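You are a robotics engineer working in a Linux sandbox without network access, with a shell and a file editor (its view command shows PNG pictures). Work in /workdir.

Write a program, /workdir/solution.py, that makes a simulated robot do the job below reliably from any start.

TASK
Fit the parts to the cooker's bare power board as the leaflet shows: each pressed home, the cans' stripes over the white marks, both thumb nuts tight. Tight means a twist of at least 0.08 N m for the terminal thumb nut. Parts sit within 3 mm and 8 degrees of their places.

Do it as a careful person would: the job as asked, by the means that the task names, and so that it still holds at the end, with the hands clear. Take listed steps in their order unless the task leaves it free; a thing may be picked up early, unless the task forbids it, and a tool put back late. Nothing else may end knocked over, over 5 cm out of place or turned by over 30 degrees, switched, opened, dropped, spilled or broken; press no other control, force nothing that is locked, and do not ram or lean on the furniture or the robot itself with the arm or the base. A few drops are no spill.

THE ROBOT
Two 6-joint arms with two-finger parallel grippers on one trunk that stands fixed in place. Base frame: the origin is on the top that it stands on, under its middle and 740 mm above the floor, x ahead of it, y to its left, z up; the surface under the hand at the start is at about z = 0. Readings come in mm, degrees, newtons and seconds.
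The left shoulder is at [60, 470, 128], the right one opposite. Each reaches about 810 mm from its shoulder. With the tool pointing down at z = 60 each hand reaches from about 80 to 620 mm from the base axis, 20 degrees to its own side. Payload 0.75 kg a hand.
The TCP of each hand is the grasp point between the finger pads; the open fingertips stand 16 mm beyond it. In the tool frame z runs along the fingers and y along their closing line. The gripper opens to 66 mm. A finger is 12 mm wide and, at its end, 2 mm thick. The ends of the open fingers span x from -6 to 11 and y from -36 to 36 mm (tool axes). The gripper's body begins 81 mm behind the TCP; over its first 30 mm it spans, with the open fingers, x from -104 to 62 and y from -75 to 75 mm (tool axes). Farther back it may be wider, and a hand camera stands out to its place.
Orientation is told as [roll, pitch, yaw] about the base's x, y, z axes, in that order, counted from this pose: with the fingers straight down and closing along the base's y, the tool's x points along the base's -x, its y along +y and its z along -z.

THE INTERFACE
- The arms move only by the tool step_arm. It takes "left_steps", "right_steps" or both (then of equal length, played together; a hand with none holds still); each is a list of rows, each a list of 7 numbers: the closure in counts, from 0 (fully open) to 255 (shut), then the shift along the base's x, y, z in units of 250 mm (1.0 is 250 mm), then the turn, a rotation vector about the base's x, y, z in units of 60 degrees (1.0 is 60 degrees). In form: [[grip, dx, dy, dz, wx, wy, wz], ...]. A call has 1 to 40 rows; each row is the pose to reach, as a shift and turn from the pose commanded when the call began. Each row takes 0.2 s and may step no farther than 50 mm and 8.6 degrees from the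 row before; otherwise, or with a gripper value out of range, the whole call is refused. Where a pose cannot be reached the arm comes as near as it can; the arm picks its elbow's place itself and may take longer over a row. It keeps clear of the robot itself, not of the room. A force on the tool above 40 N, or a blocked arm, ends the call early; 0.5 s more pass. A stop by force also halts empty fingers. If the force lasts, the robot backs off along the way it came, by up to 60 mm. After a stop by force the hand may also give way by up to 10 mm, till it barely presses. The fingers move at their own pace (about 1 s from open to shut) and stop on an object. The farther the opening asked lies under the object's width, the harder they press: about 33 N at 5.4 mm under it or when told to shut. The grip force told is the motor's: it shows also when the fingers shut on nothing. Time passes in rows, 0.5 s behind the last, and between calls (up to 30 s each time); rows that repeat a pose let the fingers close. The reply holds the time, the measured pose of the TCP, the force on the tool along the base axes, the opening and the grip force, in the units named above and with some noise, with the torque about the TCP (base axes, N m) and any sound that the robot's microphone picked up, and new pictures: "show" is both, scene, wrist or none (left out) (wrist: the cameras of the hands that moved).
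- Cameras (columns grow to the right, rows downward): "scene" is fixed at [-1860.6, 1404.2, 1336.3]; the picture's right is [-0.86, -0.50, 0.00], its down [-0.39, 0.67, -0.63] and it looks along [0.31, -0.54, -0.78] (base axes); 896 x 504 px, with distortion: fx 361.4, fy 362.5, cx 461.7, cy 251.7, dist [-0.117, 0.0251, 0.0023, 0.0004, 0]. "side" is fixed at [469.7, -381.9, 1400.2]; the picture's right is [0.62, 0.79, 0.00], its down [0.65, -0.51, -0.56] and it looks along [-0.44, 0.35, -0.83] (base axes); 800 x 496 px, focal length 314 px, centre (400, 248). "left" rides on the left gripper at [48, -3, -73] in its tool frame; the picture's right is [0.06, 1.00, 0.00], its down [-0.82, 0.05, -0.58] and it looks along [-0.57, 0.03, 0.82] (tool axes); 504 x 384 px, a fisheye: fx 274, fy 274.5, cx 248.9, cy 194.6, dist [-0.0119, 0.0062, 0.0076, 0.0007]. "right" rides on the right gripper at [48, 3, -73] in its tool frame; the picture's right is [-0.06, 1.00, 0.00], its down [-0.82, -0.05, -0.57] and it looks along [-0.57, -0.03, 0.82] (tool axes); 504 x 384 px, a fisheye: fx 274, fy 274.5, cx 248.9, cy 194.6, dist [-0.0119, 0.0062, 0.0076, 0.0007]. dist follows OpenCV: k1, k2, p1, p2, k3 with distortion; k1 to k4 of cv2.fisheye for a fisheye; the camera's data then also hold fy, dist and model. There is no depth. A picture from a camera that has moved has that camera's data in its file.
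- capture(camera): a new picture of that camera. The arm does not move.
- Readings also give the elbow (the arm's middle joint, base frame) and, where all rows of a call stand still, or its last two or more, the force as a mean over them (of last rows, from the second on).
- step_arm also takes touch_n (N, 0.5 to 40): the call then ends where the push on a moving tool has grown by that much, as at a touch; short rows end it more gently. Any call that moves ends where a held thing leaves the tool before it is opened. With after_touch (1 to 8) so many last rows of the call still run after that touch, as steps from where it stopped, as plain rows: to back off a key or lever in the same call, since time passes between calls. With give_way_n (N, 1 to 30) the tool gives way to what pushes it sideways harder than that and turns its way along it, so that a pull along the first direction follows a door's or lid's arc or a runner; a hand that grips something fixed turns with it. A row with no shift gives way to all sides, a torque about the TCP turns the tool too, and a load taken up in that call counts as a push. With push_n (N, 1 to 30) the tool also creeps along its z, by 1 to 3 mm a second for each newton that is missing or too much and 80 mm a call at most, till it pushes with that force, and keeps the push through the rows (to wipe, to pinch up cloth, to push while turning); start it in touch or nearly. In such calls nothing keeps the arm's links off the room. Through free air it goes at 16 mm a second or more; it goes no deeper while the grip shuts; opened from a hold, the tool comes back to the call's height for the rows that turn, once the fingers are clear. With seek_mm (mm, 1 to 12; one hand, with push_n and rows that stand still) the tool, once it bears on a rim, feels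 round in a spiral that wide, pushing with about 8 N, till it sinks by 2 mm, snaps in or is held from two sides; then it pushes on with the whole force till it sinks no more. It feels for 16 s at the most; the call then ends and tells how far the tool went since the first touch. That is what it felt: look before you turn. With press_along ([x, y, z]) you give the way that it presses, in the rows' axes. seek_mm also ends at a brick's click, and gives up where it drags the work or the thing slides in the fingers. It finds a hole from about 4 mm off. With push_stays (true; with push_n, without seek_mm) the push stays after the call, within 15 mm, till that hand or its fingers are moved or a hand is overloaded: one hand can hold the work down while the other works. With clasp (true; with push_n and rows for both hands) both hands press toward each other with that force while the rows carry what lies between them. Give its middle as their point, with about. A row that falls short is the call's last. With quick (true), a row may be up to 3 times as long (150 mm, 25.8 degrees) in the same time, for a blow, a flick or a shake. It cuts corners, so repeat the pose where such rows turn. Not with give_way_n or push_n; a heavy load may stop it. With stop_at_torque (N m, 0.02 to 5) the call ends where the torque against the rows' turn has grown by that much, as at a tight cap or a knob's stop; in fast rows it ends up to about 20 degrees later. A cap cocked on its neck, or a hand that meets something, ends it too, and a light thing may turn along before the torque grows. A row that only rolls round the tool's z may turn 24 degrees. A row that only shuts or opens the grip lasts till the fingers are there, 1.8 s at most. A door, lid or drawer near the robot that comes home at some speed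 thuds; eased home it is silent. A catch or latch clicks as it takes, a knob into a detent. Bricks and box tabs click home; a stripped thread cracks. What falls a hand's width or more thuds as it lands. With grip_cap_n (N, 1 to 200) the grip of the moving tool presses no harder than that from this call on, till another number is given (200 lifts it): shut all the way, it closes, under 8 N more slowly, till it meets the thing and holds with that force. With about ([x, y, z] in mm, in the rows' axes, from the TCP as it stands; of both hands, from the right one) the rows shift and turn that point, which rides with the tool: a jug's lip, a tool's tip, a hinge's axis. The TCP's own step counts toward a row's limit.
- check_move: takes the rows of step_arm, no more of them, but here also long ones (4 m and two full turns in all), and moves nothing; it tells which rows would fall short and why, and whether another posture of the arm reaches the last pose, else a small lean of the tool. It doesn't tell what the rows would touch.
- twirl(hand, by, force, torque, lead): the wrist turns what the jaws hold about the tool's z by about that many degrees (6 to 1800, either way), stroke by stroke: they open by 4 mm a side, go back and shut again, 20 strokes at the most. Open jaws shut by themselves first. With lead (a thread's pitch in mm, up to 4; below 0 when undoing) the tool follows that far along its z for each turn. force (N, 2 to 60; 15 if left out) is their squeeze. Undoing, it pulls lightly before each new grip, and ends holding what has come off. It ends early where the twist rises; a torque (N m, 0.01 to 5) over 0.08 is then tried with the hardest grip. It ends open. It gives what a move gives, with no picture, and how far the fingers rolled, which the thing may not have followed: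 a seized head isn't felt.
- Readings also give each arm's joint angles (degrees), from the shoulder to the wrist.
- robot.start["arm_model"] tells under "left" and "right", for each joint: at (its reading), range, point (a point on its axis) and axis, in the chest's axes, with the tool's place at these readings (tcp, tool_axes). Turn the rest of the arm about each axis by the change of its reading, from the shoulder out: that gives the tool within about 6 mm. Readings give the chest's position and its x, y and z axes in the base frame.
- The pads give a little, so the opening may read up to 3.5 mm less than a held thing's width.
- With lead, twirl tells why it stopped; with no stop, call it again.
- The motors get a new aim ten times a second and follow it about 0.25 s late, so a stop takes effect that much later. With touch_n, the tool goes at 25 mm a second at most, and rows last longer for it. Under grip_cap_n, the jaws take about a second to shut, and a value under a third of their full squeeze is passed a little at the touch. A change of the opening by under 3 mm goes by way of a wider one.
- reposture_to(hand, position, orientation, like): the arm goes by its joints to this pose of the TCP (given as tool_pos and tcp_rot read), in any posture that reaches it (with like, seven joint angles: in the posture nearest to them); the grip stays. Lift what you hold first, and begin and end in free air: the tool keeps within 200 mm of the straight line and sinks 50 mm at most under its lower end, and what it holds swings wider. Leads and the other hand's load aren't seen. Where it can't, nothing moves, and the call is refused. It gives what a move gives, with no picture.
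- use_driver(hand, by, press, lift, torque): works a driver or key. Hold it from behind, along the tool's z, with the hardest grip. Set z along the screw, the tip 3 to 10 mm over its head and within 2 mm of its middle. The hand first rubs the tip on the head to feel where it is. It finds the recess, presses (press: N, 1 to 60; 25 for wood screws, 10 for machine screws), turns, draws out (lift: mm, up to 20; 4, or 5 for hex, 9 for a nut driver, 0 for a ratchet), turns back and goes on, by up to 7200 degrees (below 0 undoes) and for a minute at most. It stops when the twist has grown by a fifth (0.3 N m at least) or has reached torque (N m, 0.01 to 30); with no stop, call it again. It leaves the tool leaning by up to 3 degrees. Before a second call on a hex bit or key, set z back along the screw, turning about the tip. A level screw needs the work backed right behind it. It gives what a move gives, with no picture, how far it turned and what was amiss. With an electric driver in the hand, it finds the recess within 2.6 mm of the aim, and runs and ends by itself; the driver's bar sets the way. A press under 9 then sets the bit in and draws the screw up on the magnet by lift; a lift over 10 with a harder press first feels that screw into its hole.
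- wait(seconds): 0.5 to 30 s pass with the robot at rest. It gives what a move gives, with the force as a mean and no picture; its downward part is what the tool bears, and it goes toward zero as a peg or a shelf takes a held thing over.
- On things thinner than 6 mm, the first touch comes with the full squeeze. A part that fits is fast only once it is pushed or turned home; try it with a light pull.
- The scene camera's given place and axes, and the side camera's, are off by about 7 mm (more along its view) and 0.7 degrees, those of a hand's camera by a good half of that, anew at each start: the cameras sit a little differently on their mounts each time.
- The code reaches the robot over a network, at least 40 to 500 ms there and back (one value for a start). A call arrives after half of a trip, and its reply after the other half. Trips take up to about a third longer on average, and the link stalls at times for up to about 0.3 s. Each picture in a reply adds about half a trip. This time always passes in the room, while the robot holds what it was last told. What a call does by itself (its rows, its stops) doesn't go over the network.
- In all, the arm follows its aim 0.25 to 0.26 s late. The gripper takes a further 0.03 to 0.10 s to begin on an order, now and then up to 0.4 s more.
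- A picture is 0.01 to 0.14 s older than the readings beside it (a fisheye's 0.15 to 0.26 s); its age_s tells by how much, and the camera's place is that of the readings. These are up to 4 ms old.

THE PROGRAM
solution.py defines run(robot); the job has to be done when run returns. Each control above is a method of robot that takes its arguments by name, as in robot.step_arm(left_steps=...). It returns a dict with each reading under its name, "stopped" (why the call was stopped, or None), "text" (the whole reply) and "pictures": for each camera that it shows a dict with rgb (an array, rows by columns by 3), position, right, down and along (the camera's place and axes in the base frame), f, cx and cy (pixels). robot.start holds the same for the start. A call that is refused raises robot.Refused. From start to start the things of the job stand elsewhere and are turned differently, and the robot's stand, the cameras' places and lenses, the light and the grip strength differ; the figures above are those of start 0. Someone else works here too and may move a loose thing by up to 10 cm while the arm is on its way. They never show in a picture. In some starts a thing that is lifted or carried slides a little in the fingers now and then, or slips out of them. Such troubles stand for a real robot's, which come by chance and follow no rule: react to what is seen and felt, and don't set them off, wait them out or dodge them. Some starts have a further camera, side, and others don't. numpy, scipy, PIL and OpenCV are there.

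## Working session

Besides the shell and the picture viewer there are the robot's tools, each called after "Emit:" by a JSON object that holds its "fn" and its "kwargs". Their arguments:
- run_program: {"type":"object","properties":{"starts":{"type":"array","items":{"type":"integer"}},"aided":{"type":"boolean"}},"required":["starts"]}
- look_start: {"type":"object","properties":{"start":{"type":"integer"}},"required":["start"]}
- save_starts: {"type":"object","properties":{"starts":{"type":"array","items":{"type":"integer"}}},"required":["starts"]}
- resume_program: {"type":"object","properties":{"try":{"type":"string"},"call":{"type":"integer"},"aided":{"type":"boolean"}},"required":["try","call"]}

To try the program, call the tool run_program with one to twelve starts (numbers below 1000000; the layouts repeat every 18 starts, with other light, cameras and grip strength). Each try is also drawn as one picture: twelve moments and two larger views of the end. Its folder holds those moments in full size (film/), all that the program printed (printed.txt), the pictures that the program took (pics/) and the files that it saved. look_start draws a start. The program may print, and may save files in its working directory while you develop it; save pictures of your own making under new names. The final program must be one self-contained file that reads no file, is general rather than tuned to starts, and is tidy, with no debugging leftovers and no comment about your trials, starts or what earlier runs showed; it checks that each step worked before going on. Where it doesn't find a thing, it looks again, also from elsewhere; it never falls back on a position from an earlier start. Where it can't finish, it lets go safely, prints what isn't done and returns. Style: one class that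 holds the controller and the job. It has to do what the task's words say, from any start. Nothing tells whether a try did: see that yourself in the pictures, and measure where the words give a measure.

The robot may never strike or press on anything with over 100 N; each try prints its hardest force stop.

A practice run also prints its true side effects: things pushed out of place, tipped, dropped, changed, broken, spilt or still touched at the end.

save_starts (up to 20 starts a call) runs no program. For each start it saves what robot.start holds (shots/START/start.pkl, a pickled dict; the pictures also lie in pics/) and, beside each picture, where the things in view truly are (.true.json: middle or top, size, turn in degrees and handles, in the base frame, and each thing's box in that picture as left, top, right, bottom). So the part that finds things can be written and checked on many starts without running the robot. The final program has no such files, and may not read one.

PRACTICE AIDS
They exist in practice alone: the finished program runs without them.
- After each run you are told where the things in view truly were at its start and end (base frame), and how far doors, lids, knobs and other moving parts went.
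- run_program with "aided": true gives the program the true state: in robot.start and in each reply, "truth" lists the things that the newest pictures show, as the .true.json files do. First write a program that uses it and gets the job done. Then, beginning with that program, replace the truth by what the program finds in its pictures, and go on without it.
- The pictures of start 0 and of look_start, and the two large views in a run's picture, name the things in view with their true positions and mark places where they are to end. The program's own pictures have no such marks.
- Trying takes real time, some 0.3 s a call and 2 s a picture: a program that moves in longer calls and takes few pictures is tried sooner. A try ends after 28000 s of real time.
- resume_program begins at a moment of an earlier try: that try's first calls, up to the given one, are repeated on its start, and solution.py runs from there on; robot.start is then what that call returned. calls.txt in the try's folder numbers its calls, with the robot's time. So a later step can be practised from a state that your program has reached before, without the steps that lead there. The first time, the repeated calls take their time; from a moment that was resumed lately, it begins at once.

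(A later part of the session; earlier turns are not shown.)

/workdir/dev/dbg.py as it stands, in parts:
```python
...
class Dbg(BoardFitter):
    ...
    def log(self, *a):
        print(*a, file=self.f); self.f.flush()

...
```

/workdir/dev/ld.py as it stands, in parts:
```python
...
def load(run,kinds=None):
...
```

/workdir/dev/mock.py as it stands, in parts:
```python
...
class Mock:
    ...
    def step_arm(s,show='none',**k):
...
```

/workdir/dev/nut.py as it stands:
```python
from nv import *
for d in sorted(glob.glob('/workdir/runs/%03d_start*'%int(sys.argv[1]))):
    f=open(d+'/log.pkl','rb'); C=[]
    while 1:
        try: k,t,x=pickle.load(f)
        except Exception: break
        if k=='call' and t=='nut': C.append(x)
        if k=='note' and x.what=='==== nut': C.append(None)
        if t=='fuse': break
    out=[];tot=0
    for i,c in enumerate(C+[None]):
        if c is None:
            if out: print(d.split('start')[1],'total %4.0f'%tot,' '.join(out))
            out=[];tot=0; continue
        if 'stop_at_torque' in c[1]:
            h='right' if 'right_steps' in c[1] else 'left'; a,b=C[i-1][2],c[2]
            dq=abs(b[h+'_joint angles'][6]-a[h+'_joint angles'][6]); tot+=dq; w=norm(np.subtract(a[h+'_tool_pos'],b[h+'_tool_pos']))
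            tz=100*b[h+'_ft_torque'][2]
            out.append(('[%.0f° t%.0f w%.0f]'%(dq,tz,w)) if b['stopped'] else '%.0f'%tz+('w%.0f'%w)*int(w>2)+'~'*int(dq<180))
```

```bash
cd /workdir/dev; sed -n 640,680p ../runs/032_start107/log.txt | cut -c1-300; cat > q1.py <<'EOF'
from nv import *
def calls(d, lo, hi):
    f=open('/workdir/runs/%s/log.pkl'%d,'rb'); n=0
    while 1:
        try: k,t,x=pickle.load(f)
        except Exception: break
        if k=='call':
            n+=1
            if n>hi: break
            if n>=lo: yield n,x
if __name__=='__main__':
    for n,x in calls(sys.argv[1],int(sys.argv[2]),int(sys.argv[3])):
        h='right' if 'right_steps' in x[1] or x[1].get('hand')=='right' else 'left'
        print(n,x[0],h,x[2][h+'_joint angles'],x[2][h+'_tool_pos'],x[2][h+'_tcp_rot'],len(x[1].get(h+'_steps',[])))
        if len(sys.argv)>4 and n==int(sys.argv[4]): print(np.array(x[1][h+'_steps'])*(1,250,250,250,60,60,60)); print(x[2]['text'])
EOF
python3 q1.py 032_start107 328 336 334
```

```text
n161 #318 anchor  match=0.85 area=4324 way=[-0.0 0.1 -0.8] yaw=0.10
n162 #318 feel d[0.0 -0.0 -0.0] r[0.0 -0.0 0.0] best=0 score=25.52 share=0.66
n163 #318 hover  miss=[-0.2 0.6 0.2]
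  #319 904s r advance/insert/push [267.9, -52.0, 83.8] [-1.3, 1.5, -75.8] F [-4.6, -9.1, 1.7] op 13.9 32.2  
n164 #319 nut  short=2.97 off=[0.2 1.3 5.0]
  #320 906s r advance/insert/relax/resync [268.0, -52.0, 83.9] [-1.3, 1.5, -75.9] F [-1.2, -2.2, -3.5] op 13.9 32.4  
  #321 907s r insert/withdraw/set_opening [268.0, -52.0, 83.9] [-1.3, 1.5, -75.8] F [2.6, 6.2, -0.2] op 19.1 0.0  
  #322 910s r insert/withdraw/slide [267.8, -52.7, 122.4] [-1.4, 1.6, -75.7] F [3.3, 7.5, 1.4] op 19.1 0.0  
  #323 914s r look_at/close_views/travel [305.4, 0.0, 129.9] [-1.2, -5.7, 97.8] F [-9.9, -16.1, -3.2] op 19.1 0.0 quick=True 
  #324 916s r look_at/close_views/travel [311.0, 7.2, 132.8] [-4.4, -5.0, 122.8] F [4.8, 9.6, 3.4] op 19.1 0.0 quick=True 
  view 160 right nut
  #325 918s r look_at/close_views/travel [245.2, -21.5, 127.0] [26.8, -21.2, 61.3] F [1.1, 0.4, -0.8] op 19.1 0.0 quick=True 
  view 161 right nut
  #326 921s r look_at/close_views/travel [286.0, 12.3, 132.1] [6.2, -1.2, 2.6] F [-3.8, -4.9, -4.1] op 19.1 0.1 quick=True 
  view 162 right nut
n165 #326 anchor  match=0.86 area=7445 way=[-0.2 0.9 -2.9] yaw=-0.26
n166 #326 anchor  match=0.87 area=11814 way=[0.2 0.4 -0.7] yaw=0.08
n167 #326 anchor  match=0.93 area=12756 way=[-0.0 -0.0 -1.3] yaw=0.10
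n168 #326 inspect at[273.3 -55.4 65.9] up[-0.0 -0.0 1.0] score=36.19 share=0.74 lead=39.17
n169 #326 misfit  beside=0.53 above=4.96 turned=1.17
  #327 926s r attempt/advance/tighten/set_opening [286.2, 12.5, 132.6] [6.3, -1.2, 2.6] F [2.0, 4.1, -0.2] op 28.1 0.1  
  #328 930s r tighten/go/travel [265.1, -48.7, 103.6] [-0.8, -2.2, 146.5] F [0.9, -0.3, -2.2] op 28.1 0.1 quick=True 
  #329 931s r advance/tighten/view/view [265.1, -48.7, 103.7] [-0.8, -2.2, 146.5] F [0.2, -0.2, -2.2] op 28.1 0.1  
  view 163 right nut
n170 #329 anchor  match=0.79 area=4446 way=[-0.5 0.6 -1.5] yaw=0.01
  #330 934s r advance/tighten/creep [264.9, -47.8, 78.9] [-0.6, -2.2, 146.4] F [0.1, 0.7, -0.8] op 28.1 0.1  
  #331 936s r advance/tighten/creep/settle [265.5, -47.8, 78.6] [-0.8, -2.1, 146.4] F [3.1, 6.2, 1.5] op 28.1 0.2  
  #332 937s r advance/tighten/creep/settle [265.2, -47.6, 78.6] [-0.8, -2.2, 146.4] F [5.2, 10.1, 1.0] op 28.1 0.0  
  #333 939s r attempt/advance/tighten/set_opening [265.1, -47.8, 78.5] [-0.8, -2.1, 146.5] F [4.6, 9.3, 2.3] op 14.2 17.8 grip_cap_n=20 
  #334 944s r attempt/advance/tighten [257.9, -42.3, 111.4] [5.0, 0.6, 5.2] F [-0.8, -1.2, -6.1] op 0.1 0.0 stop_at_torque=0.13 heard: pop, pop, pop, thud | stopped in row 21 (right hand): the force on the tool passed its limit at 93 N (the readings are from after the stop); the commanded pose is no
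! #334 r attempt/advance/tighten heard: pop, pop, pop, thud | stopped in row 21 (right hand): the force on the tool passed its limit at 93 N (the readings are from after the stop); the commanded pose is now the measured one
  #335 945s l tighten/relax/resync [329.0, 427.7, 209.6] [2.3, 1.4, -1.6] F [-3.7, 1.5, -4.0] op 0.0 24.2  heard: thud, thud, thud, thud
! #335 l tighten/relax/resync heard: thud, thud, thud, thud
  #336 946s r tighten/relax/resync [256.9, -41.9, 113.9] [5.3, 0.6, 5.4] F [0.2, 4.8, 1.1] op 0.0 22.2  
n171 #336 stroke  q5=57.70 off=[-8.3 -11.0 35.3] op=0.0 tz=0.05 stops=0
  #337 948s r attempt/advance/tighten/set_opening [257.2, -42.1, 114.1] [5.2, 0.5, 5.4] F [-0.9, -2.2, -1.7] op 28.1 0.0 grip_cap_n=200 
  #338 951s r attempt/advance/tighten [264.3, -47.6, 78.0] [-0.7, -2.2, 146.4] F [-1.0, -0.1, -1.3] op 28.1 0.1 quick=True 
  #339 953s r attempt/advance/tighten/set_opening [264.8, -47.7, 78.3] [-0.7, -2.1, 146.6] F [-0.5, -2.6, -2.0] op 0.0 17.6 grip_cap_n=20 
  #340 959s r attempt/advance/tighten [268.3, -50.3, 76.6] [0.9, 1.9, -21.5] F [6.2, 13.7, -1.5] op 0.0 18.0 stop_at_torque=0.13 
n172 #340 stroke  q5=83.65 off=[2.0 0.8 -1.4] op=0.0 tz=-0.03 stops=0
  #341 960s r attempt/advance/tighten/set_opening [268.4, -50.4, 76.9] [0.9, 1.9, -21.7] F [4.1, 8.4, -2.8] op 28.1 0.0 grip_cap_n=200 
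328 step_arm right [63.2, 23.6, 0.0, 81.1, 2.1, 74.3, -83.9] [265.1, -48.7, 103.6] [-0.8, -2.2, 146.5] 15
329 step_arm right [63.2, 23.6, 0.0, 81.0, 2.1, 74.3, -83.9] [265.1, -48.7, 103.7] [-0.8, -2.2, 146.5] 1
330 step_arm right [63.2, 25.2, 0.0, 83.4, 2.2, 70.6, -83.9] [264.9, -47.8, 78.9] [-0.6, -2.2, 146.4] 10
331 step_arm right [63.2, 25.2, 0.0, 83.4, 2.0, 70.3, -83.9] [265.5, -47.8, 78.6] [-0.8, -2.1, 146.4] 4
332 step_arm right [63.2, 25.2, 0.0, 83.4, 2.1, 70.3, -83.9] [265.2, -47.6, 78.6] [-0.8, -2.2, 146.4] 4
333 step_arm right [63.3, 25.2, 0.0, 83.5, 2.0, 70.3, -83.9] [265.1, -47.8, 78.5] [-0.8, -2.1, 146.5] 1
334 step_arm right [63.8, 21.8, 0.0, 82.5, 3.3, 71.8, 57.7] [257.9, -42.3, 111.4] [5.0, 0.6, 5.2] 22
[[ 255.     0.3    0.7   -3.4   -0.4    0.6   -7.7]
 [ 255.     0.6    1.3   -6.8   -0.9    1.2  -15.5]
 [ 255.     1.2    1.6   -5.5   -0.8    1.5  -23.1]
 [ 255.     1.9    2.    -4.2   -0.7    1.8  -30.7]
 [ 255.     2.3    2.1   -3.7   -0.8    2.2  -38.3]
 [ 255.     2.7    2.3   -3.1   -0.8    2.6  -46. ]
 [ 255.     3.     2.1   -2.6   -0.8    3.   -53.6]
 [ 255.     3.3    2.    -2.    -0.8    3.5  -61.2]
 [ 255.     3.6    1.7   -1.5   -0.9    3.9  -68.8]
 [ 255.     3.9    1.4   -0.9   -0.9    4.3  -76.5]
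 [ 255.     4.1    1.1   -0.3   -0.9    4.8  -84.1]
 [ 255.     4.3    0.7    0.4   -0.9    5.2  -91.7]
 [ 255.     4.5    0.3    1.    -1.     5.7  -99.3]
 [ 255.     4.6   -0.2    1.6   -1.     6.2 -106.9]
 [ 255.     4.7   -0.7    2.1   -1.     6.6 -114.6]
 [ 255.     4.7   -1.2    2.6   -1.1    7.1 -122.2]
 [ 255.     4.7   -1.7    3.1   -1.1    7.6 -129.8]
 [ 255.     4.7   -2.2    3.5   -1.2    8.1 -137.4]
 [ 255.     4.7   -2.5    4.    -1.2    8.6 -145. ]
 [ 255.     4.6   -2.8    4.5   -1.3    9.1 -152.6]
 [ 255.     4.5   -3.1    4.7   -1.4    9.7 -160.2]
 [ 255.     4.3   -3.4    5.    -1.5   10.2 -167.8]]
clock: 944.1
left_tool_pos: [329.0, 427.7, 209.5]
left_tcp_rot: [2.3, 1.4, -1.6]
left_wrist_force: [0.5, -1.1, -0.7]
left_ft_torque: [0.02, 0.01, 0.0]
left_opening: 0.0
left_grip_force: 24.1
left_joint angles: [10.5, -15.1, 0.0, 109.7, -2.1, 87.1, 8.9]
left_elbow: [40.0, 474.0, 433.0]
right_tool_pos: [257.9, -42.3, 111.4]
right_tcp_rot: [5.0, 0.6, 5.2]
right_wrist_force: [-0.8, -1.2, -6.1]
right_ft_torque: [0.19, -0.24, 0.0]
right_opening: 0.1
right_grip_force: 0.0
right_joint angles: [63.8, 21.8, 0.0, 82.5, 3.3, 71.8, 57.7]
right_elbow: [134.0, -320.0, 384.0]
right joints allow a turn about the tool's z of: [110.0, -230.0]
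chest position: [-0.1, 0.1, 127.9]
chest axes: [[1.0, 0.0, 0.0], [0.0, 1.0, 0.0], [0.0, 0.0, 1.0]]
heard: pop, pop, pop, thud
stops so far: 1, the hardest at 93 N
stopped in row 21 (right hand): the force on the tool passed its limit at 93 N (the readings are from after the stop); the commanded pose is now the measured one
335 reposture_to left [10.5, -15.1, 0.0, 109.7, -2.1, 87.1, 8.9] [329.0, 427.7, 209.6] [2.3, 1.4, -1.6] 0
336 reposture_to right [63.9, 21.5, 0.0, 82.4, 3.5, 71.9, 57.6] [256.9, -41.9, 113.9] [5.3, 0.6, 5.4] 0
```

```bash
cd /workdir/dev; sed -n 681,700p ../runs/032_start107/log.txt | cut -c1-200; python3 - <<'EOF'
import cv2,glob,numpy as np
d='/workdir/runs/032_start107/pics/'
fs=sorted(glob.glob(d+'*.png'),key=lambda f:int(f.split('/')[-1].split('_')[0]))
fs=[f for f in fs if 318<=int(f.split('/')[-1].split('_')[0])<=352]
print([f.split('/')[-1] for f in fs])
ims=[cv2.imread(f) for f in fs][:9]
while len(ims)%3: ims.append(ims[0]*0)
cv2.imwrite('/tmp/o.png',np.vstack([np.hstack(ims[i:i+3]) for i in range(0,len(ims),3)]))
EOF
```

```text
  #342 961s r advance/tighten/withdraw/set_opening [268.4, -50.5, 77.1] [0.9, 1.9, -21.7] F [2.5, 3.6, -4.2] op 28.1 0.1  
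  #343 964s r tighten/withdraw/slide [267.9, -50.5, 114.4] [0.8, 1.9, -21.6] F [0.4, 0.5, -1.2] op 28.1 0.0  
  #344 968s r look_at/close_views/travel [310.8, 5.7, 132.2] [-4.2, -4.8, 122.8] F [-6.1, -11.0, -5.6] op 28.1 0.1 quick=True 
  view 164 right nut
  #345 971s r look_at/close_views/travel [246.6, -21.8, 127.6] [26.8, -21.2, 61.2] F [-0.4, -0.7, -2.5] op 28.1 0.0 quick=True 
  view 165 right nut
  #346 974s r look_at/close_views/travel [288.3, 12.6, 128.8] [6.3, -1.1, 2.5] F [6.3, 12.4, 3.3] op 28.1 0.2 quick=True 
  view 166 right nut
n173 #346 anchor  match=0.06 area=8678 way=[0.0 0.0 0.0] yaw=0.00
n174 #346 anchor  match=0.06 area=14002 way=[0.0 0.0 0.0] yaw=0.00
n175 #346 anchor  match=0.02 area=12216 way=[0.0 0.0 0.0] yaw=0.00
n176 #346 inspect at[272.2 -25.9 49.8] up[0.8 -0.6 0.2] score=3.52 share=0.46 lead=1.98
  #347 982s r look_at/close_views/travel [238.3, -34.0, 110.1] [7.8, -29.0, -3.2] F [0.1, 3.3, -0.4] op 28.1 0.1 quick=True 
  view 167 right nut
  #348 984s r look_at/close_views/travel [297.7, -60.6, 104.6] [-22.0, -50.1, 61.1] F [0.4, 7.1, -3.3] op 28.1 0.0 quick=True 
  view 168 right nut
  #349 988s r look_at/close_views/travel [287.3, -61.7, 127.4] [-6.4, -26.2, 120.4] F [-8.4, -9.4, -2.0] op 28.1 0.0 quick=True 
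  #350 990s r look_at/close_views/travel [284.4, -46.0, 120.0] [-7.3, -33.0, 130.5] F [-5.6, -5.9, -3.0] op 28.1 0.1 quick=True 
  view 169 right nut
n177 #350 anchor  match=0.04 area=13420 way=[0.0 0.0 0.0] yaw=0.00
['318_left.png', '319_left.png', '344_right.png', '345_right.png', '346_right.png', '348_right.png', '349_right.png', '350_right.png', '351_right.png', '352_right.png']
```

View /tmp/o.png

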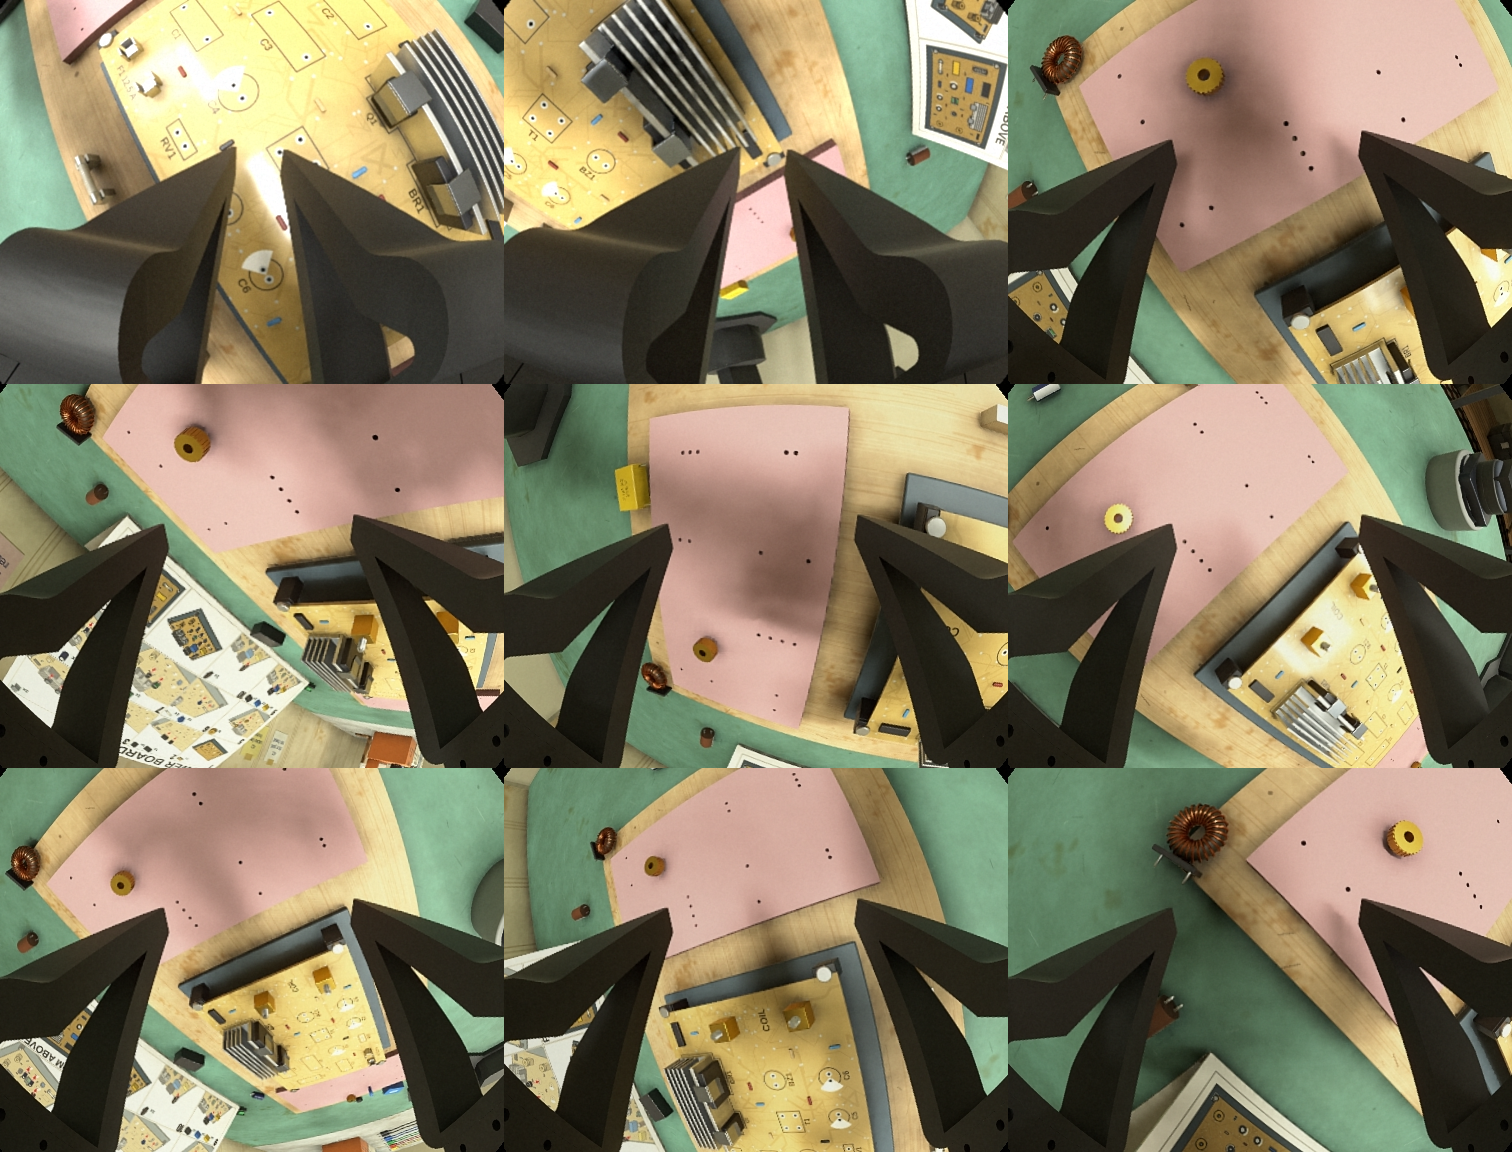

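```bash
cd /workdir/dev; sed -n '/def tighten/,$p' /tmp/src_029/60_handling.py; grep -n TWIST /tmp/src_029/50_control.py; for s in 103 111; do echo == $s; awk '/==== nut/{p=1} /==== vari/{p=0} p' ../runs/032_start$s/log.txt | grep -v "^  \|anchor\|feel\|hover\|chain" | cut -c1-150 | awk '/stroke/{c++; if (c%4!=1) next} {print}' | head -70; done
```

```text
    def tighten(self, part):
        """Screws down a nut that sits on its stud, stroke by stroke, until two strokes in a row meet the twist asked for."""
        arm, stops = self.nearer_arm(part.pose[:3, 3]), 0
        start, stroke = np.outer((-100, 195), ROLL * arm.sense)

        def over_stud(moved=np.eye(4)):
            spot = apply(moved @ self.board @ part.place, [(0, 0, TIP[Z] + 1)])[0]
            return np.r_[backward(arm, pose(DOWN, spot))[:5], 0] + start
        self.park(self.other(arm))
        self.set_opening(arm, 28)
        self.go(arm, shift(z=24) @ forward(arm, over_stud()))
        q = over_stud(self.anchor(self.view(arm), part.pose[:3, 3]))
        self.creep(arm, forward(arm, q), 0.4)
        for _ in range(16):
            gripped = self.set_opening(arm, 0, grip_cap_n=20) > 12
            self.play(arm, [arm.aim + stroke], swing=5 if stops else 8, stop_at_torque=TWIST)
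            stopped = str(self.stopped)
            self.note('stroke', q5=self.joints(arm)[5], off=(self.tool(arm) - forward(arm, q))[:3, 3], op=self.read(arm, 'opening'), stopped=stopped[:70])
            stops = stops + 1 if 'torque' in stopped else 0
            self.set_opening(arm, 28, grip_cap_n=200)
            if stops == 2 or not gripped:
                break
            self.move(arm, [q], swing=20, quick=True)
            self.settle(arm, q, 0.5)
        self.withdraw(arm, 28)
        part.fast = stops == 2
9:TWIST = 0.12
== 103
n140 #274 ==== nut  t=697 real=1286
n141 #277 again d[-0.0 0.0 -0.2] r[-0.4 0.2 -0.0] score=94.84 share=0.73
n142 #277 misfit  beside=115.45 above=-34.89 turned=1.66
n144 #279 pregrasp d[0.6 0.8 0.5] r[-0.1 0.0 0.0] share=0.77 opening=30.00
n145 #288 take  off=[0.5 -0.7 -0.4] opening=14.10 width=16.00
n154 #297 nut  short=2.33 off=[0.5 1.3 5.7]
n158 #303 inspect at[220.1 -153.9 67.1] up[-0.0 -0.0 1.0] score=26.04 share=0.77 lead=39.31
n159 #303 misfit  beside=0.09 above=4.87 turned=0.42
n161 #311 stroke  q5=83.17 off=[3.3 0.1 0.1] op=14.1 tz=0.08 stops=0
n165 #328 stroke  q5=83.55 off=[3.5 0.0 -0.5] op=15.0 tz=0.04 stops=0
n169 #347 stroke  q5=83.57 off=[2.6 0.2 -0.2] op=14.1 tz=-0.03 stops=0
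n173 #368 stroke  q5=83.63 off=[3.4 0.4 -0.5] op=14.4 tz=0.03 stops=0
n177 #391 stroke  q5=83.15 off=[4.8 -0.0 0.8] op=14.7 tz=0.07 stops=0
n181 #415 stroke  q5=83.06 off=[4.7 0.1 0.9] op=14.7 tz=0.09 stops=0
n186 #428 inspect at[220.3 -154.0 62.2] up[0.0 0.0 1.0] score=30.33 share=0.72 lead=32.76
n187 #428 misfit  beside=0.28 above=-0.12 turned=0.99
n191 #448 stroke  q5=83.34 off=[4.0 0.1 0.7] op=14.7 tz=0.05 stops=0
n195 #472 stroke  q5=83.36 off=[4.7 -0.2 1.1] op=14.7 tz=0.09 stops=0
n199 #491 stroke  q5=83.36 off=[3.8 0.0 0.5] op=14.7 tz=0.04 stops=0
n203 #511 stroke  q5=83.39 off=[3.3 -0.0 0.1] op=14.7 tz=0.07 stops=0
n207 #534 stroke  q5=83.01 off=[4.0 0.0 -0.4] op=14.7 tz=0.03 stops=0
n214 #556 again d[-0.0 -0.1 0.1] r[0.1 -0.0 0.0] score=30.89 share=0.72
n215 #556 misfit  beside=0.20 above=0.01 turned=1.10
n217 #563 stroke  q5=83.28 off=[4.0 -0.0 0.7] op=14.7 tz=0.08 stops=0
n221 #582 stroke  q5=83.23 off=[4.7 -0.1 0.2] op=14.7 tz=0.05 stops=0
n225 #606 stroke  q5=83.48 off=[3.4 0.0 1.0] op=14.7 tz=0.05 stops=0
n229 #628 stroke  q5=83.37 off=[4.9 0.3 0.6] op=14.7 tz=0.05 stops=0
! #642 r attempt/advance/tighten stopped in row 3 (right hand): the torque grew by the amount asked; the commanded pose is now the measured one
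! #649 r attempt/advance/tighten stopped in row 3 (right hand): the torque grew by the amount asked; the commanded pose is now the measured one
n233 #651 stroke  q5=-82.06 off=[3.5 0.1 0.7] op=14.1 tz=0.02 stops=2
n237 #670 stroke  q5=83.18 off=[3.4 0.1 0.4] op=14.7 tz=0.06 stops=0
CRASH     self.park(self.other(arm))     ~~~~~~~~~^^^^^^^^^^^^^^^^^   File "solution.py", line 2289, in park     if self.tag and self.reply['clock'] >
FAILED nut
n239 #683 ==== nut  t=1720 real=2876
n240 #687 again d[0.3 0.2 0.2] r[-0.1 0.4 0.0] score=84.17 share=0.66
n241 #687 misfit  beside=294.16 above=-34.44 turned=0.57
n243 #693 pregrasp d[-0.0 0.4 0.9] r[-0.0 -0.0 0.0] share=0.86 opening=30.00
! #699 r pick/close_on/creep stopped in row 8 (right hand): the force on the tool changed by as much as was asked; the commanded pose now lies on the 
n244 #703 TROUBLE  why=the right hand missed the nut
n245 #707 inspect at[239.9 132.0 28.6] up[-0.0 -0.0 1.0] score=86.95 share=0.67 lead=15.02
n246 #707 misfit  beside=293.74 above=-33.71 turned=0.54
n248 #714 pregrasp d[-0.9 -0.4 0.7] r[-0.0 0.1 -0.0] share=0.87 opening=30.00
! #721 r pick/close_on/creep stopped in row 7 (right hand): the force on the tool changed by as much as was asked; the commanded pose now lies on the 
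n249 #724 take  off=[0.6 0.1 -1.9] opening=13.80 width=16.00
n258 #733 nut  short=2.82 off=[0.7 1.0 5.2]
n262 #739 inspect at[168.0 -152.9 67.0] up[-0.0 0.0 1.0] score=37.64 share=0.79 lead=36.67
n263 #739 misfit  beside=0.18 above=4.70 turned=0.43
n267 #757 stroke  q5=83.35 off=[1.7 0.1 -0.2] op=14.1 tz=0.00 stops=0
n271 #780 stroke  q5=83.47 off=[0.8 0.1 -0.4] op=14.1 tz=0.01 stops=0
n275 #800 stroke  q5=83.64 off=[2.1 -0.0 0.5] op=14.1 tz=0.01 stops=0
n279 #822 stroke  q5=82.84 off=[2.8 0.0 0.4] op=14.4 tz=0.23 stops=0
n283 #839 stroke  q5=82.67 off=[4.5 -0.1 0.2] op=14.4 tz=0.17 stops=0
! #844 r attempt/advance/tighten stopped in row 12 (right hand): the torque grew by the amount asked; the commanded pose is now the measured one
! #853 r attempt/advance/tighten stopped in row 7 (right hand): the torque grew by the amount asked; the commanded pose is now the measured one
! #859 r attempt/advance/tighten stopped in row 8 (right hand): the torque grew by the amount asked; the commanded pose is now the measured one
n289 #866 sits d[0.3 0.0 -0.0] r[0.4 -0.5 -0.0] score=16.26 share=0.72 flipped=16.26
== 111
n148 #276 ==== nut  t=800 real=1397
n149 #279 again d[-0.3 -0.1 -0.3] r[0.7 -0.2 -0.0] score=97.18 share=0.76
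n150 #279 misfit  beside=285.86 above=-35.15 turned=0.77
n152 #281 pregrasp d[0.4 -0.2 0.6] r[-0.0 0.1 -0.0] share=0.80 opening=30.00
n153 #288 take  off=[0.2 -0.3 0.2] opening=14.60 width=16.00
n162 #298 nut  short=2.74 off=[0.1 -0.6 5.3]
n166 #305 inspect at[216.0 -54.4 65.3] up[-0.0 -0.0 1.0] score=30.61 share=0.74 lead=37.62
n167 #305 misfit  beside=0.50 above=4.54 turned=1.62
n169 #313 stroke  q5=83.03 off=[3.6 0.5 -0.4] op=14.3 tz=0.17 stops=0
n173 #330 stroke  q5=83.23 off=[3.3 0.3 -0.5] op=14.6 tz=0.06 stops=0
n177 #354 stroke  q5=83.00 off=[3.9 0.3 0.4] op=14.9 tz=0.12 stops=0
n181 #378 stroke  q5=83.83 off=[4.6 0.1 1.0] op=14.6 tz=0.03 stops=0
! #389 r attempt/advance/tighten stopped in row 4 (right hand): the torque grew by the amount asked; the commanded pose is now the measured one
! #396 r attempt/advance/tighten stopped in row 5 (right hand): the torque grew by the amount asked; the commanded pose is now the measured one
! #405 r attempt/advance/tighten stopped in row 5 (right hand): the torque grew by the amount asked; the commanded pose is now the measured one
n185 #407 stroke  q5=-65.65 off=[3.1 -0.0 0.7] op=13.9 tz=0.06 stops=3
n188 #412 sits d[-0.5 0.1 -0.3] r[-0.4 0.3 0.0] score=30.70 share=0.72 flipped=30.70
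n189 #412 ==== nut  t=1129 real=1954
n190 #415 inspect at[286.3 -221.4 25.2] up[-0.0 0.0 1.0] score=90.05 share=0.66 lead=43.87
n191 #415 misfit  beside=208.34 above=-35.56 turned=0.77
n193 #417 pregrasp d[-0.5 -0.5 0.4] r[-0.0 -0.0 0.1] share=0.79 opening=30.00
n194 #421 take  off=[-0.3 0.5 -0.2] opening=13.90 width=16.00
n203 #429 nut  short=3.19 off=[0.5 1.0 4.8]
n207 #435 inspect at[163.8 -53.2 65.5] up[0.0 0.0 1.0] score=26.83 share=0.79 lead=32.35
n208 #435 misfit  beside=0.20 above=4.81 turned=0.27
n213 #458 stroke  q5=83.32 off=[3.3 0.4 0.4] op=14.9 tz=0.01 stops=0
n217 #480 stroke  q5=83.44 off=[3.2 0.5 0.1] op=14.3 tz=0.03 stops=0
n221 #503 stroke  q5=83.22 off=[2.7 0.5 0.1] op=14.3 tz=0.07 stops=0
n225 #525 stroke  q5=83.24 off=[3.9 0.4 0.8] op=14.6 tz=0.03 stops=0
n229 #544 stroke  q5=83.59 off=[3.2 0.4 0.5] op=14.6 tz=-0.02 stops=0
n235 #562 inspect at[163.8 -53.3 60.6] up[-0.0 -0.0 1.0] score=30.08 share=0.74 lead=38.80
n236 #562 misfit  beside=0.25 above=-0.11 turned=0.33
n239 #576 stroke  q5=83.49 off=[4.6 0.4 0.9] op=14.6 tz=0.07 stops=0
n243 #595 stroke  q5=83.32 off=[5.3 0.1 0.5] op=14.6 tz=0.06 stops=0
n247 #621 stroke  q5=83.10 off=[4.7 0.4 -0.1] op=14.6 tz=0.06 stops=0
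n251 #640 stroke  q5=83.30 off=[3.7 0.4 0.6] op=14.6 tz=0.02 stops=0
n255 #661 stroke  q5=83.23 off=[2.5 0.1 0.4] op=14.6 tz=0.04 stops=0
n259 #685 stroke  q5=83.55 off=[4.6 0.1 0.8] op=14.6 tz=0.01 stops=0
n263 #694 inspect at[163.6 -53.2 60.9] up[-0.0 0.0 1.0] score=22.46 share=0.66 lead=29.47
n264 #694 misfit  beside=0.26 above=0.15 turned=1.86
n269 #719 stroke  q5=83.19 off=[4.4 0.5 0.8] op=14.6 tz=0.02 stops=0
n273 #741 stroke  q5=83.43 off=[4.2 0.6 0.8] op=14.6 tz=0.03 stops=0
n277 #759 stroke  q5=83.75 off=[3.8 0.5 0.6] op=14.6 tz=-0.04 stops=0
! #763 r attempt/advance/tighten stopped in row 8 (right hand): the torque grew by the amount asked; the commanded pose is now the measured one
! #770 r attempt/advance/tighten stopped in row 29 (right hand): the torque grew by the amount asked; the commanded pose is now the measured one
! #777 r attempt/advance/tighten stopped in row 3 (right hand): the torque grew by the amount asked; the commanded pose is now the measured one
CRASH     self.park(self.other(arm))     ~~~~~~~~~^^^^^^^^^^^^^^^^^   File "solution.py", line 2289, in park     if self.tag and self.reply['clock'] >
FAILED nut
```

```bash
cd /workdir/dev; cat > mk107.py <<'EOF'
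from q1 import *
(n,x),=calls('032_start107',334,334)
k=x[1]; print({a:b for a,b in k.items() if a!='right_steps'})
open('/tmp/rows107.py','w').write('ROWS=%r\n'%k['right_steps'])
EOF
python3 mk107.py; (cat /tmp/rows107.py; cat <<'EOF'
def say(o):
    print(o['clock'], o['right_tool_pos'], o['right_tcp_rot'], o['right_wrist_force'], o['right_ft_torque'], o['right_opening'], o.get('heard'), o['stopped'])
    for t in o.get('truth') or ():
        if 'nut' in t['name'] or 'holder' in t['name']: print('   ', {a: b for a, b in t.items() if a != 'box'})
def run(robot):
    say(robot.step_arm(right_steps=ROWS, show='wrist', stop_at_torque=0.13))
EOF
) > ../solution.py
```

```text
{'show': 'none', 'stop_at_torque': 0.13}
```

Emit:
{"fn": "resume_program", "kwargs": {"try": "032_start107", "call": 333, "aided": true}}

```text
start 107: the program ran to its end; ended at 944 s after 1 calls; force stops 1, the hardest at 93 N; side effects: pb clip on the floor; pb nut on the floor; picture: runs/033_start107/film.png
truly, at the start (base frame, mm): power transistor middle [178.0, -200.0, 29.0], turned -90.0 degrees; bridge rectifier middle [288.0, -140.0, 29.0], turned -90.0 degrees; finned heat sink middle [129.0, 245.0, 25.0], turned 89.0 degrees; black box capacitor middle [441.0, 45.0, 9.0], turned -69.0 degrees; blue box capacitor middle [195.0, 334.0, 19.0], turned 146.0 degrees; ring choke middle [384.0, -260.0, 19.0], turned 12.0 degrees; yellow box capacitor middle [199.0, -249.0, 20.0], turned -173.0 degrees; disc varistor middle [233.0, 275.0, 27.0], turned -90.0 degrees; brown can capacitor middle [467.0, -211.0, 8.0], turned -99.0 degrees; small transformer middle [489.0, 262.0, 8.0], turned 131.0 degrees; blue can capacitor middle [420.0, 205.0, 6.0], turned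 -153.0 degrees; blue can capacitor middle [297.0, -317.0, 6.0], turned -104.0 degrees; round buzzer middle [270.0, 365.0, 7.0], turned 108.0 degrees; spring clip middle [144.0, 15.0, 26.0], turned -90.0 degrees; spring clip middle [144.0, -35.0, 26.0], turned -90.0 degrees; terminal thumb nut middle [271.0, 286.0, 27.0], turned 102.0 degrees
truly, at the end (base frame, mm): power transistor middle [237.0, 54.0, 56.0], turned -51.0 degrees; bridge rectifier middle [261.0, 21.0, 56.0], turned 129.0 degrees; finned heat sink middle [267.0, 49.0, 49.0], turned -51.0 degrees; black box capacitor middle [441.0, 45.0, 9.0], turned -69.0 degrees; blue box capacitor middle [197.0, 333.0, 19.0], turned 146.0 degrees; ring choke middle [384.0, -260.0, 19.0], turned 12.0 degrees; yellow box capacitor middle [199.0, -249.0, 20.0], turned -173.0 degrees; disc varistor middle [233.0, 275.0, 27.0], turned -91.0 degrees; brown can capacitor middle [467.0, -211.0, 8.0], turned -99.0 degrees; small transformer middle [489.0, 262.0, 8.0], turned 131.0 degrees; blue can capacitor middle [420.0, 205.0, 6.0], turned -153.0 degrees; blue can capacitor middle [297.0, -317.0, 6.0], turned -104.0 degrees; round buzzer middle [270.0, 365.0, 7.0], turned 108.0 degrees; spring clip middle [-843.0, -340.0, -661.0], turned 1.0 degrees; spring clip middle [242.0, 57.0, 67.0], turned -51.0 degrees; terminal thumb nut middle [271.0, 286.0, 27.0], turned 102.0 degrees
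944.1 [258.0, -42.2, 111.4] [5.0, 0.6, 5.2] [0.6, -1.2, -6.4] [0.18, -0.22, -0.05] 0.1 pop, pop, pop, thud stopped in row 21 (right hand): the force on the tool passed its limit at 93 N (the readings are from after the stop); the commanded pose is now the measured one
    {'name': 'terminal thumb nut', 'centre': [271.0, 286.0, 27.0], 'size': [16.0, 16.0, 11.0], 'yaw': 102.0, 'tilt': 0, 'foot_top_z': [21.0, 32.0]}
```

```bash
cd /workdir/dev; (cat /tmp/rows107.py; cat <<'EOF'
import numpy as np
from scipy.spatial.transform import Rotation as Ro
def say(o, tag=''):
    print(tag, o['right_tool_pos'], o['right_tcp_rot'], o['right_wrist_force'], o['right_ft_torque'], o['right_opening'], o.get('heard'), o['stopped'],
          [(t['centre'], t['yaw'], t['tilt']) for t in o.get('truth') or () if 'nut' in t['name'] and t['centre'][1] < 100 or 'holder' in t['name']])
def run(robot):
    R = np.array(ROWS); base = np.zeros(7)
    for a, b in ((0, 2), (2, 8), (8, 14), (14, 16), (16, 17), (17, 18), (18, 19), (19, 20), (20, 21), (21, 22)):
        rows = [[255, *(r[1:4] - base[1:4]), *((Ro.from_rotvec(r[4:] * 60, degrees=True) * Ro.from_rotvec(base[4:] * 60, degrees=True).inv()).as_rotvec(degrees=True) / 60)] for r in R[a:b]]
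        o = robot.step_arm(right_steps=[[float(v) for v in r] for r in rows], show='wrist'); base = R[b - 1]
        say(o, b)
        if o['stopped']: break
EOF
) > ../solution.py
```

```text
(no output)
```

Emit:
{"fn": "resume_program", "kwargs": {"try": "032_start107", "call": 333, "aided": true}}

```text
start 107: the program ran to its end; ended at 954 s after 10 calls; force stops 0; side effects: pb nut is still touched; picture: runs/034_start107/film.png
truly, at the start (base frame, mm): power transistor middle [178.0, -200.0, 29.0], turned -90.0 degrees; bridge rectifier middle [288.0, -140.0, 29.0], turned -90.0 degrees; finned heat sink middle [129.0, 245.0, 25.0], turned 89.0 degrees; black box capacitor middle [441.0, 45.0, 9.0], turned -69.0 degrees; blue box capacitor middle [195.0, 334.0, 19.0], turned 146.0 degrees; ring choke middle [384.0, -260.0, 19.0], turned 12.0 degrees; yellow box capacitor middle [199.0, -249.0, 20.0], turned -173.0 degrees; disc varistor middle [233.0, 275.0, 27.0], turned -90.0 degrees; brown can capacitor middle [467.0, -211.0, 8.0], turned -99.0 degrees; small transformer middle [489.0, 262.0, 8.0], turned 131.0 degrees; blue can capacitor middle [420.0, 205.0, 6.0], turned -153.0 degrees; blue can capacitor middle [297.0, -317.0, 6.0], turned -104.0 degrees; round buzzer middle [270.0, 365.0, 7.0], turned 108.0 degrees; spring clip middle [144.0, 15.0, 26.0], turned -90.0 degrees; spring clip middle [144.0, -35.0, 26.0], turned -90.0 degrees; terminal thumb nut middle [271.0, 286.0, 27.0], turned 102.0 degrees
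truly, at the end (base frame, mm): power transistor middle [292.0, 27.0, 50.0], turned -90.0 degrees; bridge rectifier middle [292.0, -13.0, 50.0], turned 90.0 degrees; finned heat sink middle [310.0, 5.0, 51.0], turned -90.0 degrees; black box capacitor middle [441.0, 45.0, 9.0], turned -69.0 degrees; blue box capacitor middle [195.0, 334.0, 19.0], turned 146.0 degrees; ring choke middle [384.0, -260.0, 19.0], turned 12.0 degrees; yellow box capacitor middle [199.0, -249.0, 20.0], turned -173.0 degrees; disc varistor middle [233.0, 275.0, 27.0], turned -90.0 degrees; brown can capacitor middle [467.0, -211.0, 8.0], turned -99.0 degrees; small transformer middle [489.0, 262.0, 8.0], turned 131.0 degrees; blue can capacitor middle [420.0, 205.0, 6.0], turned -153.0 degrees; round buzzer middle [270.0, 365.0, 7.0], turned 108.0 degrees; spring clip middle [294.0, -13.0, 60.0], turned 90.0 degrees; spring clip middle [294.0, 27.0, 60.0], turned -89.0 degrees; terminal thumb nut middle [271.0, 286.0, 27.0], turned 102.0 degrees; terminal thumb nut middle [271.0, -51.0, 67.0], turned 47.0 degrees
2 [265.0, -47.6, 78.6] [-0.2, -2.3, 131.3] [-5.1, -11.1, 0.3] [0.24, -0.14, 0.03] 14.2 None None [([271.0, -52.0, 67.0], -159.0, 0), ([263.0, 35.0, 38.0], -90.0, 0)]
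8 [266.8, -46.8, 80.3] [1.4, -1.9, 85.1] [-5.3, -10.0, -1.9] [0.14, -0.04, 0.0] 14.2 None None [([270.0, -52.0, 69.0], 154.0, 0), ([263.0, 35.0, 38.0], -90.0, 0)]
14 [268.6, -46.6, 81.0] [2.4, -0.5, 39.9] [2.2, 6.6, 1.1] [-0.3, 0.05, 0.04] 14.2 None None [([270.0, -51.0, 69.0], 109.0, 1), ([263.0, 35.0, 38.0], -90.0, 0)]
16 [269.5, -47.2, 81.0] [2.5, 0.1, 24.6] [4.3, 7.5, 2.1] [0.03, 0.07, 0.02] 14.2 None None [([270.0, -50.0, 69.0], 94.0, 1), ([263.0, 35.0, 38.0], -90.0, 0)]
17 [269.5, -47.6, 81.0] [2.4, 0.5, 16.9] [4.1, 7.6, 0.6] [0.07, 0.0, -0.01] 14.2 None None [([270.0, -50.0, 69.0], 86.0, 1), ([263.0, 35.0, 38.0], -90.0, 0)]
18 [270.0, -48.6, 79.8] [2.1, 0.8, 9.3] [3.9, 10.8, 0.6] [-0.04, -0.08, 0.06] 14.2 None None [([271.0, -51.0, 68.0], 78.0, 1), ([263.0, 35.0, 38.0], -90.0, 0)]
19 [269.9, -49.3, 79.3] [1.9, 1.1, 1.5] [6.4, 11.0, 0.7] [-0.14, 0.12, 0.03] 14.2 None None [([271.0, -51.0, 67.0], 71.0, 1), ([263.0, 35.0, 38.0], -90.0, 0)]
20 [270.0, -49.6, 79.3] [1.8, 1.3, -6.2] [5.7, 9.4, -0.6] [-0.03, 0.06, -0.01] 14.2 None None [([271.0, -51.0, 67.0], 63.0, 1), ([263.0, 35.0, 38.0], -90.0, 0)]
21 [270.3, -49.8, 79.1] [1.5, 1.5, -13.8] [5.5, 9.6, 0.1] [0.19, 0.0, 0.01] 14.2 None None []
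22 [270.2, -50.2, 79.1] [1.2, 1.7, -21.6] [6.2, 10.7, -0.2] [0.22, -0.05, -0.01] 14.2 None None [([271.0, -51.0, 67.0], 48.0, 1)]
```

```bash
cd /workdir/dev; timeout 250 python3 nut.py 29 | cut -c1-200; sed -n 1,45p ../src/25_hand.py
```

```text
100 total 2529 8~ 6~ 9~ 4~ 6~ -2~ 6~ 2~ 8~ 1~ 3~ 1~ 2~ 7~ 9~ 6~ 8~ 6~ 7~ 4~ 8~ 5~ 8~ 8~ [146° t-4 w1] [51° t-17 w6]
100 total 2438 1~ -1~ 1~ 0~ 3~ 0~ 6~ 0~ 1~ 1~ -3~ 6~ 1~ 4~ 4~ 5~ -3~ 6~ 2~ -1~ 2~ 5~ 18~ 11~ [50° t-25 w7] [53° t-12 w6]
102 total 2431 3~ 2~ 7~ 2~ 12~ 5~ 3w2~ -1~ 5~ -1~ 1~ 5~ 7~ 4~ 6~ 9~ 7~ 7~ 10~ 8~ -1~ 3~ 2~ 16~ [35° t-3 w0] [62° t-18 w3]
102 total 2334 3~ -2~ 5~ 2~ 7~ 5~ 9~ 5~ -2~ 2~ 4~ 5~ 2~ 1~ 8~ -2~ 11~ 5~ 11~ 5~ 9~ 2~ [143° t-1 w1] [53° t-14 w6]
90 total 2386 [64° t9 w9] 1~ -2~ [46° t-7 w7] 5~ 6~ 0~ 8~ [173° t-8 w1] 12~ 3~ 13~ 10~ 3w3~ 3~ 4~ 3~ 0~ -1~ 1~ 2~ [51° t-8 w7] 9~ 11~ [52° t-11 w1] [55° t-14 w6]
90 total 2361 -1~ 1~ -4~ 1~ 9~ 6~ -1~ 0~ 3~ -1~ 4~ -2~ 2~ 2~ -1~ -5~ 2~ 2~ 5~ -4~ -2~ 1~ [125° t-3 w0] [98° t-6 w3]
91 total 2492 2~ 4~ 7~ 0~ 10~ 7~ 9~ -1~ 4~ 8~ -1~ 3~ 8~ 7~ 7~ 2~ 3~ 3~ 2~ 1~ 4~ 3~ [178° t4 w0] [173° t-12 w6]
91 total 2301 7~ 5~ 3~ 6~ 8~ 7~ 10~ 7~ 4~ 9~ 9~ 4~ 4~ 6~ 6~ 5~ 8~ 5~ -2~ 3~ 5~ 2~ [122° t-4 w0] [40° t1 w1]
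92 total 2356 2~ 6~ 8~ 4~ 2~ 7~ 3~ 9~ 8~ 6~ 5~ 4~ 3~ 7~ 11~ 5~ 0~ 2~ 1~ 4~ 1~ 1~ [139° t-11 w3] [77° t4 w1]
92 total 2281 6~ 8~ 4~ 2~ 1~ 7~ -1~ 4~ 5~ 9~ 6~ 9~ 8~ 3~ 8~ 10~ 6~ 6~ 6~ 9~ 7~ 5~ [134° t-2 w0] [10° t3 w0]
93 total 2631 4~ 6~ 0~ 9~ 5~ 0~ 4~ 0~ -1~ 0~ -1~ 4~ 7~ 3~ 2~ 7~ 7~ 1~ 0~ 2~ 1~ 3~ [93° t0 w1] 14w5~ 13w3~ [109° t-14 w3] [94° t-4 w1]
93 total 2241 7~ 7~ 10~ 7~ 4~ 6~ 5~ 10~ 8~ 4~ 9~ 9~ 1~ 7~ 4~ 3~ 9~ 5~ 9~ 11~ 8~ 9~ [72° t-1 w1] [31° t3 w1]
94 total 2265 -1~ 8~ 5w2~ 2~ 6~ 0~ 3~ 2~ 6~ 8~ 1~ 3~ 6~ 6~ 1~ 9~ [4° t1 w0] 7~ 5~ 9~ 10~ 8~ 8~ [120° t-8 w1] [3° t-13 w0]
94 total 2266 4~ 1~ 4~ 4~ 8~ 6~ 0w2~ 7~ 7~ 5~ 5~ -2~ 3~ 8~ 2~ 8~ 2~ 3~ 7~ 5~ 6~ 7~ [109° t-4 w1] [15° t-10 w0]
95 total 3260 [59° t-3 w8] 2w9~ 15w3~ 7w2~ 8~ 6w8~ 17w3~ [85° t1 w3] 8w3~ 4~ 5w5~ 9~ 5w5~ 9~ 9w9~ 16w3~ 5w4~ 2~ 1w4~ 6~ 5w4~ 6~ 8~ 3~ 2~ 2~ 9w8~ 14w3~ 6w4~ 3~ [174° t-1 w11] [113° t-9 w5] [103° t-12 w
95 total  825 6~ 3~ 8~ 6~ [78° t-4 w10] 1~ 0~ [89° t-8 w0] [75° t-5 w9]
96 total 2248 7~ 1~ 0~ 6~ -1~ 3~ 2~ 5~ 0~ 2~ 2~ 2~ 2~ 3~ 4~ 3~ 0~ 5~ 10~ 4~ 4~ 3~ [95° t-12 w0] [12° t-3 w1]
96 total 2215 4~ 4~ -1~ 4~ 3~ 2~ 3~ 1~ 1~ -2~ 4~ 1~ 4~ 2~ 3~ 3~ 7~ 8~ 7~ -3~ 13~ 7~ [31° t-11 w1] [43° t-7 w2]
97 total 2248 3~ 5~ 11w3~ 0~ 1~ 3~ 5~ 2~ 9~ 3~ 8~ 5~ 9~ 1~ 5~ 4~ 3~ 3~ 9~ 1~ -1~ 0~ [98° t-3 w0] [10° t-9 w1]
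97 total 2275 5~ 10~ 10~ 6~ 7~ 3~ 6~ 4~ 1~ 5~ 9~ 6~ 7~ 6~ 5~ 8~ 9~ 5~ 8~ 7~ 7~ 5~ [90° t-1 w0] [47° t-10 w6]
98 total 2442 -2~ 3~ 4w2~ -1~ 7~ 0~ 1~ 5~ 4~ 1~ 4~ 3~ 2~ 5~ 0~ 3~ 8~ 0~ 5~ 2~ 7~ 3~ 8~ 13~ [75° t-15 w6] [32° t1 w1]
98 total 2328 9~ 4~ 10~ 2~ 9~ 6~ 10~ 5~ 3~ 1~ 0~ 6~ 6~ 0~ 10~ 4~ 5~ 9~ 5~ 3~ 3~ 9~ [160° t1 w0] [27° t-3 w2]
99 total 2225 3~ 1~ 6~ 2~ 1~ 7~ 1~ 0~ 5~ 7~ 5~ -2~ 2~ 8~ 1~ 1~ 2~ 5~ 4~ 4~ -1~ 1~ [42° t-1 w1] [45° t-12 w6]
# ------------------------------------------------- the hand and its obstacles

# Cross-sections of a finger in the tool's frame: z, x from and to, and y from and to, counted from its pad.
FINGER = np.array([(16, -1.5, 8.5, 0, 1.5), (11, -4, 10, 0, 4), (5, -7, 11.5, 0.5, 7.5), (-2, -10.5, 13, 1, 11),
                   (-10, -14, 16, 2, 15), (-20, -18, 19, 3, 20), (-32, -22, 23, 4, 24), (-45, -27, 30, 5, 26),
                   (-58, -25, 25, 5, 26), (-75, -24, 24, 3, 28)])
PAD, TIP = np.array([(3.5, 0, 12.5), (3.5, 0, 16)])
# The hand's body as boxes, each from its lowest to its highest corner.
HAND_BODY = [((-38, -75, -115), (35, 75, -78)), ((-104, -28, -160), (-38, 28, -90)),
             ((32, -18, -100), (62, 18, -66)), ((-35, -35, -230), (35, 35, -115))]
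FAR = 30.0


def box_points(low, high, spacing):
    """Points all over the surface of a box."""
    axes = [np.linspace(a, b, int(np.ceil((b - a) / spacing)) + 1) for a, b in zip(low, high)]
    points = np.stack(np.meshgrid(*axes), -1).reshape(-1, 3)
    return points[((points == low) | (points == high)).any(1)]


BODY_POINTS = np.vstack([box_points(low, high, 26) for low, high in HAND_BODY])


def finger_points(opening):
    """Points on the fingers, by finger and cross-section."""
    return np.array([[[(x, side * (opening / 2 + y), z) for x in np.linspace(x0, x1, 4) for y in ys]
                      for z, x0, x1, *ys in FINGER] for side in (-1, 1)])


def hand_shape(opening, load=()):
    """Points on the hand and on what it holds, with the room that each point needs."""
    points = np.vstack([BODY_POINTS, finger_points(opening).reshape(-1, 3), np.reshape(load, (-1, 3))])
    return Record(points=points, room=np.clip(-points[:, Z] / 20, 0, 4))


def free_pixels(view, opening):
    """Which pixels of a hand's picture are not hidden by its own fingers."""
    free = np.zeros(view.rgb.shape[:2], np.uint8)
    cv2.circle(free, view.lens.centre.astype(int).tolist(), 292, 1, -1)
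    for finger in to_pixels(view.lens, apply(inverse(view.mount), finger_points(opening))):
        for pair in zip(finger, finger[1:]):
            cv2.fillConvexPoly(free, cv2.convexHull(np.vstack(pair).round().astype(np.int32)), 0)
    return cv2.erode(free, np.ones((7, 7)), borderValue=0)
```

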